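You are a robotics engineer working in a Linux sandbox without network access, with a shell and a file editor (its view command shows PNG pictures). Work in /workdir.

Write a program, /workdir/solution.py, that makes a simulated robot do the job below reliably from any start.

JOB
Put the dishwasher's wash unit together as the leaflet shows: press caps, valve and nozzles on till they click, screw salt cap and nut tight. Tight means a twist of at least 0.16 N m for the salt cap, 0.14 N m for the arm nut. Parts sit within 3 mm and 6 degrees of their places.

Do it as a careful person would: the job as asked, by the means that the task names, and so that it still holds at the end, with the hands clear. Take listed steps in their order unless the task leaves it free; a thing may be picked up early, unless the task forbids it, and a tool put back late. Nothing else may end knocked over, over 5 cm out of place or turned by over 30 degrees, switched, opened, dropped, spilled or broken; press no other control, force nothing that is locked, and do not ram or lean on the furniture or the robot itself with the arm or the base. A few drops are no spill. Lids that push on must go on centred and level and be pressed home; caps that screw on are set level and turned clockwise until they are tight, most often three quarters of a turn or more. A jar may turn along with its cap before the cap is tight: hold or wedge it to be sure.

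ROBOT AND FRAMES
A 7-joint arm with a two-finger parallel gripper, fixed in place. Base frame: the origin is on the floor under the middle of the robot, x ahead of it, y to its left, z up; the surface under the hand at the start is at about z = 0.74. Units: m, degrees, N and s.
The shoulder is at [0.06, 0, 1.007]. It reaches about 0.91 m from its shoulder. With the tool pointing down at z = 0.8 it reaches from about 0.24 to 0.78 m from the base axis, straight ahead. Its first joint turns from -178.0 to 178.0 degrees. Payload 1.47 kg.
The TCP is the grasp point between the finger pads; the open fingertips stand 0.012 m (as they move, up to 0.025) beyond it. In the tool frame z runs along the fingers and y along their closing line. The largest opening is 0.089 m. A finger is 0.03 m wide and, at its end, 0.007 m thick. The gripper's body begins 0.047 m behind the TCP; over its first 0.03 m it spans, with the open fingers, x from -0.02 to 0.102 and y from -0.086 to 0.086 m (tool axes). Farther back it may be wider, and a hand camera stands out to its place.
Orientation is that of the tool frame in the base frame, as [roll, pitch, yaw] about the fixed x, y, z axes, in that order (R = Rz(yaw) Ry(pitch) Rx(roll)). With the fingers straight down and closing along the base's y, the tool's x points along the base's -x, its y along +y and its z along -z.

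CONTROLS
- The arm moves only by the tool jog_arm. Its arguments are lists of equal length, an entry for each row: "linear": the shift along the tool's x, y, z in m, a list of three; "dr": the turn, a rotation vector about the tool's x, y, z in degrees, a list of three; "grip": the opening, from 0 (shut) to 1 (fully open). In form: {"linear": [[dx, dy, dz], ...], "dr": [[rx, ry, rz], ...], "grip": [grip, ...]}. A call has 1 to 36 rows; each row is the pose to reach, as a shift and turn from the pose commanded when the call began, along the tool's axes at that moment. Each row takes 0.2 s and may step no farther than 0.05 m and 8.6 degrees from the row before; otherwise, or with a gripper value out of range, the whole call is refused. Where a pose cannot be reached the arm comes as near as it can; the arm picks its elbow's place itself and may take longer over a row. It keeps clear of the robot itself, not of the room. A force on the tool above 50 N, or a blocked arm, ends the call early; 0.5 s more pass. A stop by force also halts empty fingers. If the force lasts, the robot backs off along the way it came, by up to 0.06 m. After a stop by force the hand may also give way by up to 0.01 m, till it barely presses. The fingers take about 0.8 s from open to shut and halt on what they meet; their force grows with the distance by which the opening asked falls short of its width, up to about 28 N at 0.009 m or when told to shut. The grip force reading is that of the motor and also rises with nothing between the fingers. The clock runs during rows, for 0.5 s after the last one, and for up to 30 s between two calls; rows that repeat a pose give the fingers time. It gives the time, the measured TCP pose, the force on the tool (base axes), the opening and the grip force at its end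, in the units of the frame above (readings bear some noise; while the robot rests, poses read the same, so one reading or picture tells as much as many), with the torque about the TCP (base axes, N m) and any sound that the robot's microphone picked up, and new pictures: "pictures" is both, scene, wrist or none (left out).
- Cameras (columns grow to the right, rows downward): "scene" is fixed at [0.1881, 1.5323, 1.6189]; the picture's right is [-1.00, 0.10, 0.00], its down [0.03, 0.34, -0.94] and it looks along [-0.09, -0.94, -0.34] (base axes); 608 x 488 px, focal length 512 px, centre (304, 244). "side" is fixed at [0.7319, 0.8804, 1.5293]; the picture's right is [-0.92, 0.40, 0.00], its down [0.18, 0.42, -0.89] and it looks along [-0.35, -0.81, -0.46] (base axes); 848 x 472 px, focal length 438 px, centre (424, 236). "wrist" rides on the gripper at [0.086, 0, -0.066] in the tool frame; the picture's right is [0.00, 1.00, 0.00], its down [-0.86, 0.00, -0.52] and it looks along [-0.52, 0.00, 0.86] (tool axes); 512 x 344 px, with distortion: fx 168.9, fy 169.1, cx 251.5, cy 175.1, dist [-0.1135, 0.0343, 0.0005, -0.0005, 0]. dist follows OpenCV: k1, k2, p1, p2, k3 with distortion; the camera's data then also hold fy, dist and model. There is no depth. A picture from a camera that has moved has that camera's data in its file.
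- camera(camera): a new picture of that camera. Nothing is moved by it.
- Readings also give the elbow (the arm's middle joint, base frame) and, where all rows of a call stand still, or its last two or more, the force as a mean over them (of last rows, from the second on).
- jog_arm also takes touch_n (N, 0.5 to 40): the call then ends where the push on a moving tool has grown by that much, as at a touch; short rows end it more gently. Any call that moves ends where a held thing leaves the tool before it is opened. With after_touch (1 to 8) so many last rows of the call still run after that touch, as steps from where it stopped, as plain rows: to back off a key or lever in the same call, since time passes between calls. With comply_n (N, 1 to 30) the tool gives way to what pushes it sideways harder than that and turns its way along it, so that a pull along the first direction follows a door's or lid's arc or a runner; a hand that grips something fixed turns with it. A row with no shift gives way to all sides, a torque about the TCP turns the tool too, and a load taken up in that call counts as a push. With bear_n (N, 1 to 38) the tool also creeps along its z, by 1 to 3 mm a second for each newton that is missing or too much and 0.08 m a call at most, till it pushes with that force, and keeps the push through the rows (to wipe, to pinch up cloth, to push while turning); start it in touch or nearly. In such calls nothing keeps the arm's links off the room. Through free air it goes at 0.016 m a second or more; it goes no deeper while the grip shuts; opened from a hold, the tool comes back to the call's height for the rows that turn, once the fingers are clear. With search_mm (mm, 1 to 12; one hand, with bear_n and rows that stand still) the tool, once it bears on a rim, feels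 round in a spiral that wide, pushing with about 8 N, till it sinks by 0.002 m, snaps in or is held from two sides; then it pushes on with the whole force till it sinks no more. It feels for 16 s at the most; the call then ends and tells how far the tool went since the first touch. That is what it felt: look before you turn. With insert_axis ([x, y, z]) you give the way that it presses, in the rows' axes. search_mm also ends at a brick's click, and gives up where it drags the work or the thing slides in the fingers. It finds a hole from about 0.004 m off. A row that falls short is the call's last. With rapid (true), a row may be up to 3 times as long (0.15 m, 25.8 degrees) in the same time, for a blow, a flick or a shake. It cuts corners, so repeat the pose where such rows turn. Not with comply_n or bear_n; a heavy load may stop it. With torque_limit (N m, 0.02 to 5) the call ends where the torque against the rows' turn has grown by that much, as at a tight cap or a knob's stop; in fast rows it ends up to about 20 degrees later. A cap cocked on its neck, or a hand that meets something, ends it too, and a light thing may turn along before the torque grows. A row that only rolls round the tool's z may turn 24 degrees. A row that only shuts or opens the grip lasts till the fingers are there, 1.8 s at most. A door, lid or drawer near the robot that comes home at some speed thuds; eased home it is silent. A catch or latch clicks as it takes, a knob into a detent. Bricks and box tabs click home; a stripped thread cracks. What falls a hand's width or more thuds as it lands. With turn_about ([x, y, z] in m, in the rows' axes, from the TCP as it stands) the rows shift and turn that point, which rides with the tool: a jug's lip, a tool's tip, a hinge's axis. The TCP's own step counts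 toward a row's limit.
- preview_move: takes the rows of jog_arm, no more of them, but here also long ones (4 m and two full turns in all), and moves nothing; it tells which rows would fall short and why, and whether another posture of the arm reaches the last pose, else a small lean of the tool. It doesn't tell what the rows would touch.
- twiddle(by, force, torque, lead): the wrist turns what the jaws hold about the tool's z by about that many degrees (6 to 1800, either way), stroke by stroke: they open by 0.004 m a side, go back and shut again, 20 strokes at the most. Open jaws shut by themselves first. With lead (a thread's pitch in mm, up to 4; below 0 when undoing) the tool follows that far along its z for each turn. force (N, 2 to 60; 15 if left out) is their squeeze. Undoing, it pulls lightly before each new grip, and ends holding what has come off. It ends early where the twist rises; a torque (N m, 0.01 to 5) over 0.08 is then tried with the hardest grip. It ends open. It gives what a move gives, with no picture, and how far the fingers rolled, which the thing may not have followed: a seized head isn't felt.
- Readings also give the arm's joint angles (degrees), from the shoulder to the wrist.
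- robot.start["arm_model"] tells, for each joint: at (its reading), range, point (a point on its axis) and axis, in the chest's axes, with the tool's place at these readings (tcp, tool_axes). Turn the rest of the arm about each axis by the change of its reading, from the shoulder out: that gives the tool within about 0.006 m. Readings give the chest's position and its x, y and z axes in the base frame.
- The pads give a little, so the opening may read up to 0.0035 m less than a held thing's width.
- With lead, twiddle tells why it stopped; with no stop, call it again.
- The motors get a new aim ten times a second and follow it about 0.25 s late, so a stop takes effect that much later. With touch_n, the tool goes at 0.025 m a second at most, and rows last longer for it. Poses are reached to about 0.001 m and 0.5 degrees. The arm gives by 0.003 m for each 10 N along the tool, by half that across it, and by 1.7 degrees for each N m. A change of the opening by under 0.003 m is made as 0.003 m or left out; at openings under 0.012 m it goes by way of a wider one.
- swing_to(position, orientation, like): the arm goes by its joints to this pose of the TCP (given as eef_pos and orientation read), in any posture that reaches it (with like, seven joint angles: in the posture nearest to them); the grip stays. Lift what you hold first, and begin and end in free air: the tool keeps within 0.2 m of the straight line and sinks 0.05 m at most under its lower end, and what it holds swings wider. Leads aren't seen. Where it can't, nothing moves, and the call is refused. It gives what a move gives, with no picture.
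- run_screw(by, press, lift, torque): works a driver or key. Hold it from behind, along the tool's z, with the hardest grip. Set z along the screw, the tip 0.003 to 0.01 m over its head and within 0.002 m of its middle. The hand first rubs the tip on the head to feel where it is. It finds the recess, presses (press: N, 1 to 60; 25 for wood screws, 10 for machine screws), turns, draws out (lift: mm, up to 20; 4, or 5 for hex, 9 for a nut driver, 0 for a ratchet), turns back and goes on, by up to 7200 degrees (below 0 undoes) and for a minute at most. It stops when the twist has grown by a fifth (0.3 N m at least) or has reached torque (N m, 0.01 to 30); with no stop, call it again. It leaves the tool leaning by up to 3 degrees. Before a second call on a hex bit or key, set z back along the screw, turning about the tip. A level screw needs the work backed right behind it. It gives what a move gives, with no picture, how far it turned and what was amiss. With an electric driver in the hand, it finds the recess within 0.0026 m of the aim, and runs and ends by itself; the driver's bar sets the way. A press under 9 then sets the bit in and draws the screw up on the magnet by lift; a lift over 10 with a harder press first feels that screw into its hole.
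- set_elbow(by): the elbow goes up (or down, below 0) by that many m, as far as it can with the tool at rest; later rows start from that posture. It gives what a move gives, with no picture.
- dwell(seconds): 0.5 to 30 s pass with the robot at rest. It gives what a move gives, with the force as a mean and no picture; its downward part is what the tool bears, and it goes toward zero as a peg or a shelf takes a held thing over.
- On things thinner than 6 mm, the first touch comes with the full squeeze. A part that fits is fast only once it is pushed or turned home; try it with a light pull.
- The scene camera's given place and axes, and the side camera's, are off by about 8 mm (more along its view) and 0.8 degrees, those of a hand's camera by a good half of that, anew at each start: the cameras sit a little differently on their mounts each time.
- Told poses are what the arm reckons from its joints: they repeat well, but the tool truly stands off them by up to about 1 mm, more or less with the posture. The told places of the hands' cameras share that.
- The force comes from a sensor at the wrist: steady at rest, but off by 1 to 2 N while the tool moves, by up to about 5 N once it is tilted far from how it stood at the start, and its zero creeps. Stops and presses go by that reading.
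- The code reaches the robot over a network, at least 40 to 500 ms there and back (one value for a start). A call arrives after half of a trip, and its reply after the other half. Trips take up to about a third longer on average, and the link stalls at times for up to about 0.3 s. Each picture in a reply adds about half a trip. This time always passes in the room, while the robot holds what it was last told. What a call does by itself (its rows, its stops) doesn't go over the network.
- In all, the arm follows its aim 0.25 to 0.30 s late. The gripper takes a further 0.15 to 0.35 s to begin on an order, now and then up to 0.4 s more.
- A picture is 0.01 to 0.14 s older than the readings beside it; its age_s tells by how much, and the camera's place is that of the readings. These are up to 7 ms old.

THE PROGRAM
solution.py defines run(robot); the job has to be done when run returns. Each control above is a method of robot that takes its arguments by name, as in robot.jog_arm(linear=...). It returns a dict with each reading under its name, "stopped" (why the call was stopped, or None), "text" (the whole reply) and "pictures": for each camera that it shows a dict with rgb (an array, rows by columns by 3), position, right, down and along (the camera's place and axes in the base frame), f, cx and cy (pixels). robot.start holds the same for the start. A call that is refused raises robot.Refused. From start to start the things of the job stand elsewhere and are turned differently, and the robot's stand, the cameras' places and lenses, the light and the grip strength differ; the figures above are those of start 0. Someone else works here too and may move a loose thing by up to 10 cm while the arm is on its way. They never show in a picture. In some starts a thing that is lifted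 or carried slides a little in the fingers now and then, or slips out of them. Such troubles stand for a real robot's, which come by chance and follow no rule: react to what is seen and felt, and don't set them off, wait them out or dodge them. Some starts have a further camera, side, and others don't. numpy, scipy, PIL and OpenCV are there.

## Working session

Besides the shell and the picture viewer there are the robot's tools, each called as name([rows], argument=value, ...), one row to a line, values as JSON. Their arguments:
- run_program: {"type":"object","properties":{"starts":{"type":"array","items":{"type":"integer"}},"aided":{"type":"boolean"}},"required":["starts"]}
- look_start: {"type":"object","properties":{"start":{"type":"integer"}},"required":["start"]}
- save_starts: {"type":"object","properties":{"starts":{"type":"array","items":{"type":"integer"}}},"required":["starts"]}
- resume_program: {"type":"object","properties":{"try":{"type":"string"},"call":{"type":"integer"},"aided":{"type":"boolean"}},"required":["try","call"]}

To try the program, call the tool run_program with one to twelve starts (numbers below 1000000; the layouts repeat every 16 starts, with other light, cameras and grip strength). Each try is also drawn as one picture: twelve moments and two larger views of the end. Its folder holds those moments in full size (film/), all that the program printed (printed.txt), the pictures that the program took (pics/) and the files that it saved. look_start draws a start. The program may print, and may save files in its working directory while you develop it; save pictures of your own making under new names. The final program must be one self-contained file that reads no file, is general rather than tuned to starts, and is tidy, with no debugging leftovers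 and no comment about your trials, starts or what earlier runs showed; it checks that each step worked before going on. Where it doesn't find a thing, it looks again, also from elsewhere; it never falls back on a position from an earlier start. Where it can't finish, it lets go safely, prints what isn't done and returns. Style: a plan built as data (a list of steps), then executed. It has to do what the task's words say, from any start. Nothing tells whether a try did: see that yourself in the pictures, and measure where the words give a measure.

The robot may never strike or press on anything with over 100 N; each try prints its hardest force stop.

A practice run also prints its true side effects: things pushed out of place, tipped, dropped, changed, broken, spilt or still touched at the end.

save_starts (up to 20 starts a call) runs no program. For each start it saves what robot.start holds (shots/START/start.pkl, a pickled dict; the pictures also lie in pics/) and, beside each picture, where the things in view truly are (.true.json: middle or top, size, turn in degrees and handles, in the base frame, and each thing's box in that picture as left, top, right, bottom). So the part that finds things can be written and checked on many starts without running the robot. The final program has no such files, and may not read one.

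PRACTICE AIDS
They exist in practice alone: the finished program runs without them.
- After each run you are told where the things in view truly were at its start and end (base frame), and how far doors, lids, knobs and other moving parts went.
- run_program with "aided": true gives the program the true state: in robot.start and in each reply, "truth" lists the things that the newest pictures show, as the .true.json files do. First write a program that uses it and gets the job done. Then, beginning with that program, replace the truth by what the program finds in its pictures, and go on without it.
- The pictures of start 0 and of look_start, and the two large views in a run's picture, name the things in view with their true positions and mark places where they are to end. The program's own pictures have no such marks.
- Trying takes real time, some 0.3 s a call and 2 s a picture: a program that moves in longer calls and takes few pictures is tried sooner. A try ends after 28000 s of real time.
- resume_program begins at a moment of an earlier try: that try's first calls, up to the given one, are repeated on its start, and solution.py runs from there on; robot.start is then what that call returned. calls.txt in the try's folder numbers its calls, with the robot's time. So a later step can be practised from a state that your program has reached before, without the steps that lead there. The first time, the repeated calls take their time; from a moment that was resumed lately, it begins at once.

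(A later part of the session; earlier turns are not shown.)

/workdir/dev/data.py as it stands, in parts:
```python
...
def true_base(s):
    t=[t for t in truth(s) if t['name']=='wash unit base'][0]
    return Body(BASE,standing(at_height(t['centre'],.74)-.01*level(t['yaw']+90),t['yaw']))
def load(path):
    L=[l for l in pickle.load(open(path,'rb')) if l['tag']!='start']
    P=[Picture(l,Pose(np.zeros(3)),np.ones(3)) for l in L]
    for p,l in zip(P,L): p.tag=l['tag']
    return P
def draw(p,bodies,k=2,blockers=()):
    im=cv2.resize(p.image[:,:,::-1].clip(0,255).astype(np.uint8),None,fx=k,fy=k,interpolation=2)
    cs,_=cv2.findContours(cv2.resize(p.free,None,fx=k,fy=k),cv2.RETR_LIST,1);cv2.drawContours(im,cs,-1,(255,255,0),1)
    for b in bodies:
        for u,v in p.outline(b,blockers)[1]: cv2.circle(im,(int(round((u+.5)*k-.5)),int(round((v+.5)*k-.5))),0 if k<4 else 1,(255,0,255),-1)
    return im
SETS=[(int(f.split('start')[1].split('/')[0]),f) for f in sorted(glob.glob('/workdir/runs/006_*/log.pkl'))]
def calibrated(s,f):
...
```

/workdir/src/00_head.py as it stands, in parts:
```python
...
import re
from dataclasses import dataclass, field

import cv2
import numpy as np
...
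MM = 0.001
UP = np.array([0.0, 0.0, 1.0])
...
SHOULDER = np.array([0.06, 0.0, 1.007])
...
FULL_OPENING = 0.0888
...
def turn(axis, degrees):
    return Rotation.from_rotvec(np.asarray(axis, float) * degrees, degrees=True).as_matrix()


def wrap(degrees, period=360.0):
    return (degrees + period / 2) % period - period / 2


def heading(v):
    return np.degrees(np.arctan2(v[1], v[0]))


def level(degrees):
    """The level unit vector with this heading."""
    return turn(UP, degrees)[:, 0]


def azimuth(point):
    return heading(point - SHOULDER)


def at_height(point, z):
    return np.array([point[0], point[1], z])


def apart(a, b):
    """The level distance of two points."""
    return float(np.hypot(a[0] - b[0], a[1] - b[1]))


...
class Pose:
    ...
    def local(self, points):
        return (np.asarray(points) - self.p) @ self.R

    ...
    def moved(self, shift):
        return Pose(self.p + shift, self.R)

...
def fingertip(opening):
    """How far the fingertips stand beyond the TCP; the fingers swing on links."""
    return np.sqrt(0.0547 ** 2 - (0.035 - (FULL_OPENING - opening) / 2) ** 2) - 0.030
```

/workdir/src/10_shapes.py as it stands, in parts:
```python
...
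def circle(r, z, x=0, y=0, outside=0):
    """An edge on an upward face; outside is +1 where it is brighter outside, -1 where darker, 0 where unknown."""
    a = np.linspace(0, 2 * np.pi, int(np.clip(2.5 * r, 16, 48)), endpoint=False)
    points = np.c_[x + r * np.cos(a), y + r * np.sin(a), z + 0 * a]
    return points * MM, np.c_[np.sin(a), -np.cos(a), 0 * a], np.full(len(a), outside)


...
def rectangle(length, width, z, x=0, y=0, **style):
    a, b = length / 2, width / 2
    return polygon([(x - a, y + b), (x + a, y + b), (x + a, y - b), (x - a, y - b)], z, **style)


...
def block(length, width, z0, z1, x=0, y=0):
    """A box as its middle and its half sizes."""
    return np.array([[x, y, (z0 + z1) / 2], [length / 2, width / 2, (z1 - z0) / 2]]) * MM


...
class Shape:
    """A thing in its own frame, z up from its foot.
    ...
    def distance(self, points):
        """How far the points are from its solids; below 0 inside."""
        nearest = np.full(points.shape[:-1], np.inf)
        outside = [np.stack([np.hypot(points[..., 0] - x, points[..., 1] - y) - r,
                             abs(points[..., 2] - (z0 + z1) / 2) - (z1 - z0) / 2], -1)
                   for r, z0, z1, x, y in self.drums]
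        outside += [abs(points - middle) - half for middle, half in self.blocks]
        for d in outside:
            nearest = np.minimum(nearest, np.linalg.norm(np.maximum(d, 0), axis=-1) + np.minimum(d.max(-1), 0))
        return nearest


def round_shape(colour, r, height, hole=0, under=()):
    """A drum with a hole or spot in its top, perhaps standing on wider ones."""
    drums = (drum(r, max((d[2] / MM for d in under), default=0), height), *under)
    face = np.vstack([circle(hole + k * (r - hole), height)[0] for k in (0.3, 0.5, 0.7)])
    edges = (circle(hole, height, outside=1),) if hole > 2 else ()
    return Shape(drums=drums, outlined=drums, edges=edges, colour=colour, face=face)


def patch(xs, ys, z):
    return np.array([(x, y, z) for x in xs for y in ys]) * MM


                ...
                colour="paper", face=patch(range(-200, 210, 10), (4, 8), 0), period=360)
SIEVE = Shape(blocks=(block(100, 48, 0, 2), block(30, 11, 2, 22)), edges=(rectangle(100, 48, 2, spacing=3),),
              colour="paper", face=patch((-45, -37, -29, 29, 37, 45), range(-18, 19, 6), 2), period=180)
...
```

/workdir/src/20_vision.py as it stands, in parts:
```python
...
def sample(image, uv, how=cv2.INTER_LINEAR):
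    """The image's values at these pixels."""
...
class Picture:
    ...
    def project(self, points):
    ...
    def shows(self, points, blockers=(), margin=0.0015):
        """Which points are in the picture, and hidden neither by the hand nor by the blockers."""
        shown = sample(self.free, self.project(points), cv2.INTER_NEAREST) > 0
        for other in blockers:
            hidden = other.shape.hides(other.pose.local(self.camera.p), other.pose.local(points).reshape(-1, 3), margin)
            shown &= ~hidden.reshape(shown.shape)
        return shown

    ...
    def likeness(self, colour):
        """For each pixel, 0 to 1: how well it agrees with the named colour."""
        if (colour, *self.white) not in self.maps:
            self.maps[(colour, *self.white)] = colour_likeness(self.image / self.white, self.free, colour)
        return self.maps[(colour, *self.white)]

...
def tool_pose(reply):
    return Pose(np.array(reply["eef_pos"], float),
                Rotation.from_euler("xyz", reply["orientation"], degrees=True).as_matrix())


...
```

```bash
cd /workdir/dev; cat > t7.py <<'E'
from data import *
P,b=calibrated(*SETS[4]);T=[p for p in P if p.tag[:4]=='tray']
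E=[p for p in P if p.tag=='end'];C=[p for p in P if p.tag=='cal']
cv2.imwrite('../pics/a.png',np.vstack([np.hstack([draw(T[1],[]),draw(T[5],[])]),np.hstack([draw(E[0],[]),draw(C[1],[b])])]))
E
python t7.py
```

```text
(no output)
```

View /workdir/pics/a.png

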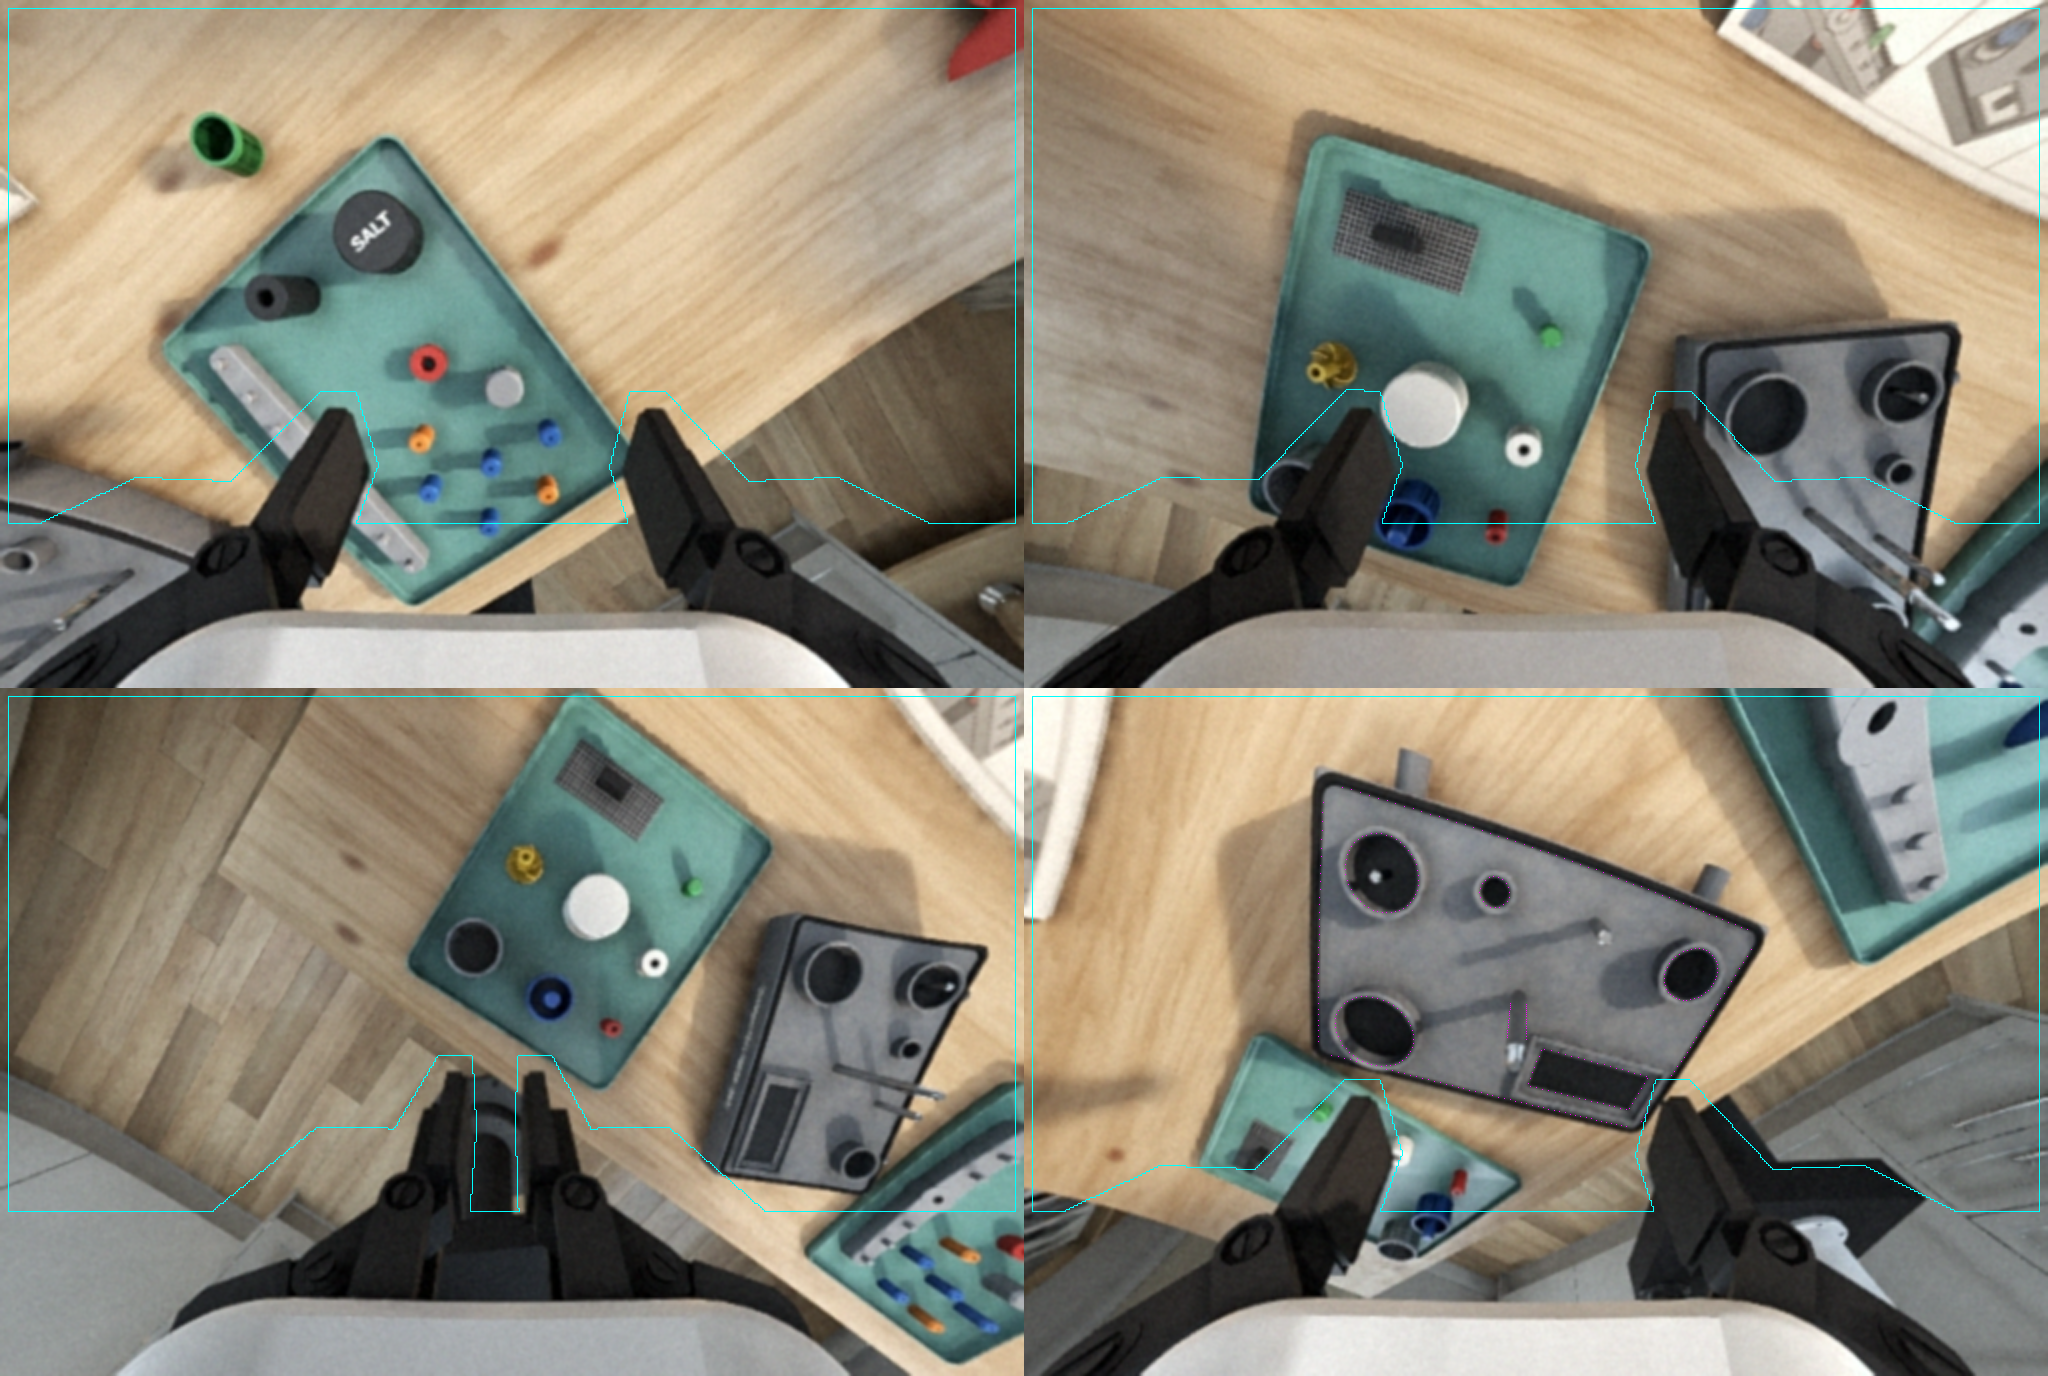

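```bash
cd /workdir/dev; cat > t8.py <<'E'
from data import *
ims=[]
for s,f in SETS:
    P,b=calibrated(s,f);T=[p for p in P if p.tag!='end']
    c=.001;st=np.arange(-.55,.55,c);m=b.pose.p
    g=np.stack([*np.meshgrid(m[0]+st,m[1]+st),np.full((len(st),)*2,.752)],-1)
    tot=np.zeros(g.shape[:2]);acc=np.zeros(g.shape[:2]);rgb=np.zeros(g.shape)
    for p in T:
        r=g-p.camera.p;w=(r[...,2]/(r**2).sum(-1))**4*p.shows(g);uv=p.project(g)
        acc+=w*sample(p.likeness('teal'),uv);tot+=w;rgb+=w[...,None]*sample(p.image,uv)
    mask=(acc/(tot+1e-9)>.4).astype(np.uint8);mask=cv2.morphologyEx(mask,cv2.MORPH_OPEN,np.ones((7,7)))
    im=(rgb/(tot[...,None]+1e-9))[...,::-1].astype(np.uint8).copy()
    for k in cv2.findContours(mask,cv2.RETR_EXTERNAL,1)[0]:
        if cv2.contourArea(k)>10000:
            rc=cv2.minAreaRect(k);print(s,np.round(rc[1]),round(rc[2]));cv2.polylines(im,[cv2.boxPoints(rc).astype(int)],1,(0,0,255),1)
    ims.append(cv2.resize(im[::-1],None,fx=.6,fy=.6,interpolation=3))
cv2.imwrite('../pics/a.png',np.vstack([np.hstack(ims[:3]),np.hstack(ims[3:6])]))
E
python t8.py
```

```text
0 [306. 247.] 8
0 [305. 247.] 0
1 [308. 248.] 51
1 [308. 247.] 45
13 [307. 248.] 51
13 [306. 247.] 45
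6 [307. 249.] 52
6 [307. 247.] 45
7 [309. 250.] 49
7 [308. 249.] 45
9 [307. 247.] 55
9 [306. 251.] 45
```

View /workdir/pics/a.png

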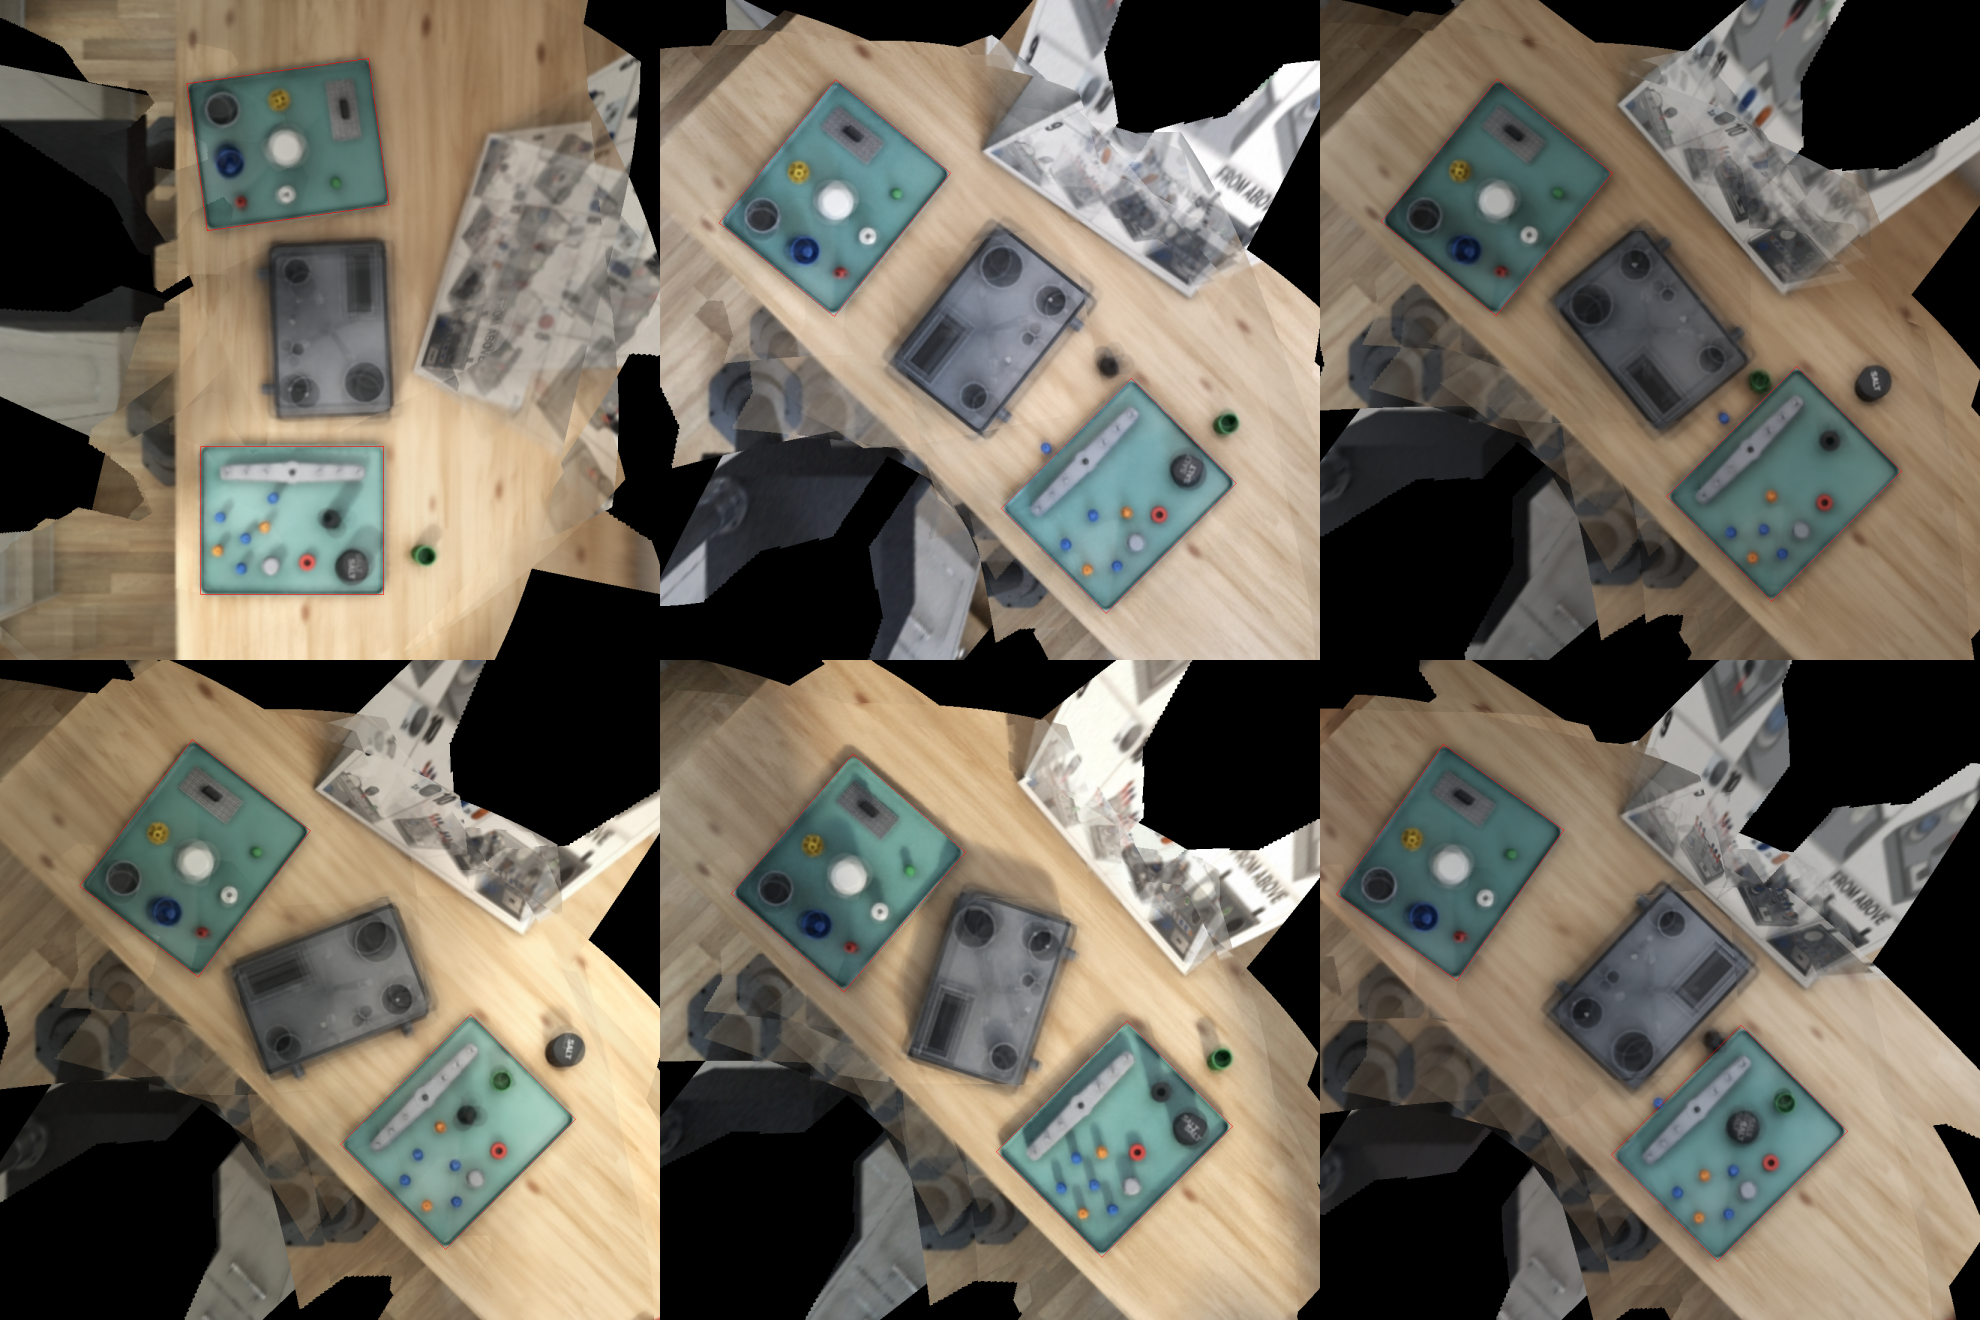

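```bash
cd /workdir
python - <<'E'
s=open('src/10_shapes.py').read()
s=s.replace('''def round_shape(''','''    @cached_property
    def skin(self):
        """Points spread over the tops and sides of its solids."""
        points = []
        for r, z0, z1, x, y in self.drums:
            points += [circle(r / MM, z / MM, x / MM, y / MM)[0] for z in np.linspace(z0, z1, int((z1 - z0) / 0.01) + 2)]
            points += [circle(r / MM / 2, z1 / MM, x / MM, y / MM)[0]]
        for middle, half in self.blocks:
            spacing = 0.006 if np.median(half) < 0.1 else 0.012
            axes = [np.linspace(-h, h, int(2 * h / spacing) + 2) for h in half]
            grid = np.stack(np.meshgrid(*axes), -1).reshape(-1, 3)
            points.append(middle + grid[(abs(grid[:, :2]) == half[:2]).any(1) | (grid[:, 2] == half[2])])
        return np.vstack(points)


def round_shape(''').replace('''        return nearest


    @cached''','''        return nearest

    @cached''')
s=s.replace('''SIEVE = Shape(''','''TRAY_FLOOR, TRAY_SIZE = 4, (308, 248)
TRAY = Shape(blocks=(*(block(308, 5, 0, 12, 0, y) for y in (-121.5, 121.5)),
                     *(block(5, 248, 0, 12, x, 0) for x in (-151.5, 151.5))),
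             edges=(rectangle(308, 248, 12, spacing=8, trim=12),),
             colour="teal", face=patch(range(-140, 141, 20), (-110, -100, 100, 110), 12), period=180)
SIEVE = Shape(''')
open('src/10_shapes.py','w').write(s)
s=open('src/00_head.py').read()
s=s.replace("from dataclasses import dataclass, field\n","from dataclasses import dataclass, field\nfrom functools import cached_property\n")
open('src/00_head.py','w').write(s)
E
cat > src/30_arm.py <<'E'


# ------------------------------------------------------------------------------------------------------- the arm

class Trouble(Exception):
    """A step did not go as it should; it may be tried again."""


def tool_axes(facing, tilt=0.0):
    """The fingers point down and lean by the tilt toward the camera's side, which has the heading facing."""
    return turn(UP, facing) @ np.diag([1.0, -1.0, -1.0]) @ turn([0, 1, 0], tilt)


def facing_of(pose):
    return heading(pose.R[:, 1]) + 90


def wrist_turn(pose):
    return wrap(facing_of(pose) - azimuth(pose.p))


def overreach(pose):
    """How much too far the wrist joint would be from the shoulder."""
    axis = pose.R[:, 2]
    wrist = pose.p - 0.247 * axis - SHOULDER
    along = wrist @ axis
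    return np.hypot(along, np.linalg.norm(wrist - along * axis) - 0.076) - 0.640


def within_reach(pose):
    return overreach(pose) <= 0 and apart(pose.p, SHOULDER) > 0.22 and abs(wrist_turn(pose)) <= 152


def drawn_in(pose):
    """The pose, moved toward the robot as far as the arm's reach demands."""
    for _ in range(8):
        pose = pose.moved(-max(overreach(pose), 0) * level(azimuth(pose.p)))
    return pose


def arc(start, goal, count):
    """Poses on a way round the robot that never takes the wrist through its end stop."""
    def numbers(pose):
        lean = Rotation.from_matrix(tool_axes(facing_of(pose)).T @ pose.R).as_rotvec()
        return np.array([wrap(azimuth(pose.p) - azimuth(start.p)), apart(pose.p, SHOULDER), pose.p[2],
                         wrist_turn(pose), *lean])

    poses = []
    for swing, radius, z, roll, *lean in np.linspace(numbers(start), numbers(goal), count + 1)[1:]:
        bearing = azimuth(start.p) + swing
        poses.append(Pose(at_height(SHOULDER + radius * level(bearing), z),
                          tool_axes(bearing + roll) @ Rotation.from_rotvec(lean).as_matrix()))
    return poses


def twist_between(a, b):
    """The shift (m) and the turn (degrees) from pose a to pose b, in a's axes."""
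    return a.local(b.p), Rotation.from_matrix(a.R.T @ b.R).as_rotvec(degrees=True)


def steps_between(a, b, stride):
    shift, spin = twist_between(a, b)
    spin = max(np.linalg.norm(spin), abs(wrist_turn(a) - wrist_turn(b)))
    return int(np.ceil(max(np.linalg.norm(shift) / stride, spin / 7.0, 1e-6)))


def hand_shape(opening):
    """The fingers, their links, the gripper's body with its camera, and the wrist, in the tool frame."""
    tip, inner = fingertip(opening) / MM, opening / 2 / MM
    fingers = [block(width, thickness, z0, z1, 0, side * (inner + thickness / 2)) for side in (1, -1)
               for width, thickness, z0, z1 in ((30, 8, tip - 16, tip), (30, 14, tip - 36, tip - 16),
                                                (42, 34, -47, tip - 36))]
    return Shape(blocks=(*fingers, block(126, 176, -77, -45, 41), block(180, 180, -130, -77, 28),
                         block(140, 140, -330, -130)))


class Arm:
    """The robot's controls in terms of poses in the base frame."""

    def __init__(self, robot):
        self.robot = robot
        self.reply = robot.start
        self.aim = self.pose
        self.grip = 1.0

    @property
    def pose(self):
        return tool_pose(self.reply)

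    @property
    def opening(self):
        return self.reply["grip_width"]

    def follow(self, poses, **options):
        """Goes through the poses, a row each; returns why it stopped short, or None."""
        for first in range(0, len(poses), 36):
            rows = poses[first:first + 36]
            shifts, spins = zip(*(twist_between(self.aim, pose) for pose in rows))
            self.reply = self.robot.jog_arm(linear=np.array(shifts).tolist(), dr=np.array(spins).tolist(),
                                            grip=[self.grip] * len(rows), **options)
            self.aim = rows[-1]
            if self.reply["stopped"] or "bear_n" in options or np.linalg.norm(self.aim.p - self.pose.p) > 0.004:
                self.aim = self.pose
                return self.reply["stopped"]

    def line(self, goal, stride=0.02, rest=1, **options):
        shift, spin = twist_between(self.aim, goal)
        count = steps_between(self.aim, goal, stride)
        poses = [self.aim @ Pose(k * shift, turn(spin, k)) for k in np.arange(1, count + 1) / count]
        return self.follow(poses + [goal] * rest, **options)

    def set_opening(self, opening):
        self.grip = float(np.clip(opening / FULL_OPENING, 0, 1))
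        self.follow([self.aim] * 2)

    def swing(self, goal):
        """Goes to the pose by the joints, with the elbow up."""
        self.reply = self.robot.swing_to(position=goal.p.tolist(), like=[azimuth(goal.p), 0, 0, 110, 0, 70, 0],
                                         orientation=Rotation.from_matrix(goal.R).as_euler("xyz", degrees=True).tolist())
        self.aim = self.pose

    def shoot(self):
        """The latest readings with a new picture of the hand camera."""
        return {**self.reply, "pictures": self.robot.camera(camera="wrist")["pictures"]}
E
python - <<'E'
import pickle,glob,sys
sys.path.insert(0,'/workdir/dev')
from data import *
for d in sorted(glob.glob('/workdir/shots/*/start.pkl'),key=lambda f:int(f.split('/')[-2])):
    s=int(d.split('/')[-2]);r=pickle.load(open(d,'rb'));p=np.array(r['eef_pos'])
    print(s,round(azimuth(p)-azimuth(true_base(s).pose.p)),round(apart(p,SHOULDER),2),round(p[2],2),r['orientation'][2],r['joint angles'][6],end=' | ')
E
```

```text
0 -43 0.4 1.05 180.0 118.7 | 1 24 0.48 1.0 180.0 -98.5 | 2 0 0.49 1.05 180.0 -137.1 | 3 6 0.47 1.1 -180.0 -124.7 | 4 -43 0.35 1.05 -179.9 -147.1 | 5 -45 0.4 1.01 180.0 -158.0 | 6 -55 0.47 1.03 180.0 139.1 | 7 31 0.39 1.07 -180.0 -104.1 | 8 -29 0.45 1.03 -180.0 -146.7 | 9 -30 0.41 1.04 -179.9 -139.8 | 10 -23 0.41 1.01 -179.9 -134.8 | 11 -39 0.42 1.0 -180.0 -140.8 | 12 -13 0.34 1.09 -179.9 -126.8 | 13 -30 0.4 1.0 -180.0 -143.0 | 14 0 0.49 1.06 179.9 -135.6 | 15 -45 0.39 0.99 180.0 -145.6 | 16 -30 0.49 1.08 180.0 132.0 | 17 -7 0.49 1.1 180.0 -129.4 | 32 -28 0.42 1.02 180.0 133.7 | 33 -13 0.49 1.07 -179.9 -135.4 | 48 38 0.41 1.04 179.9 -140.2 | 49 -40 0.33 1.1 180.0 -140.1 | 64 -29 0.41 1.01 180.0 132.8 | 80 -31 0.42 1.05 -180.0 130.5 | 96 5 0.41 1.07 -180.0 161.4 | 112 -58 0.46 1.1 179.9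 103.9 | 128 15 0.4 1.0 179.9 -156.9 | 
```

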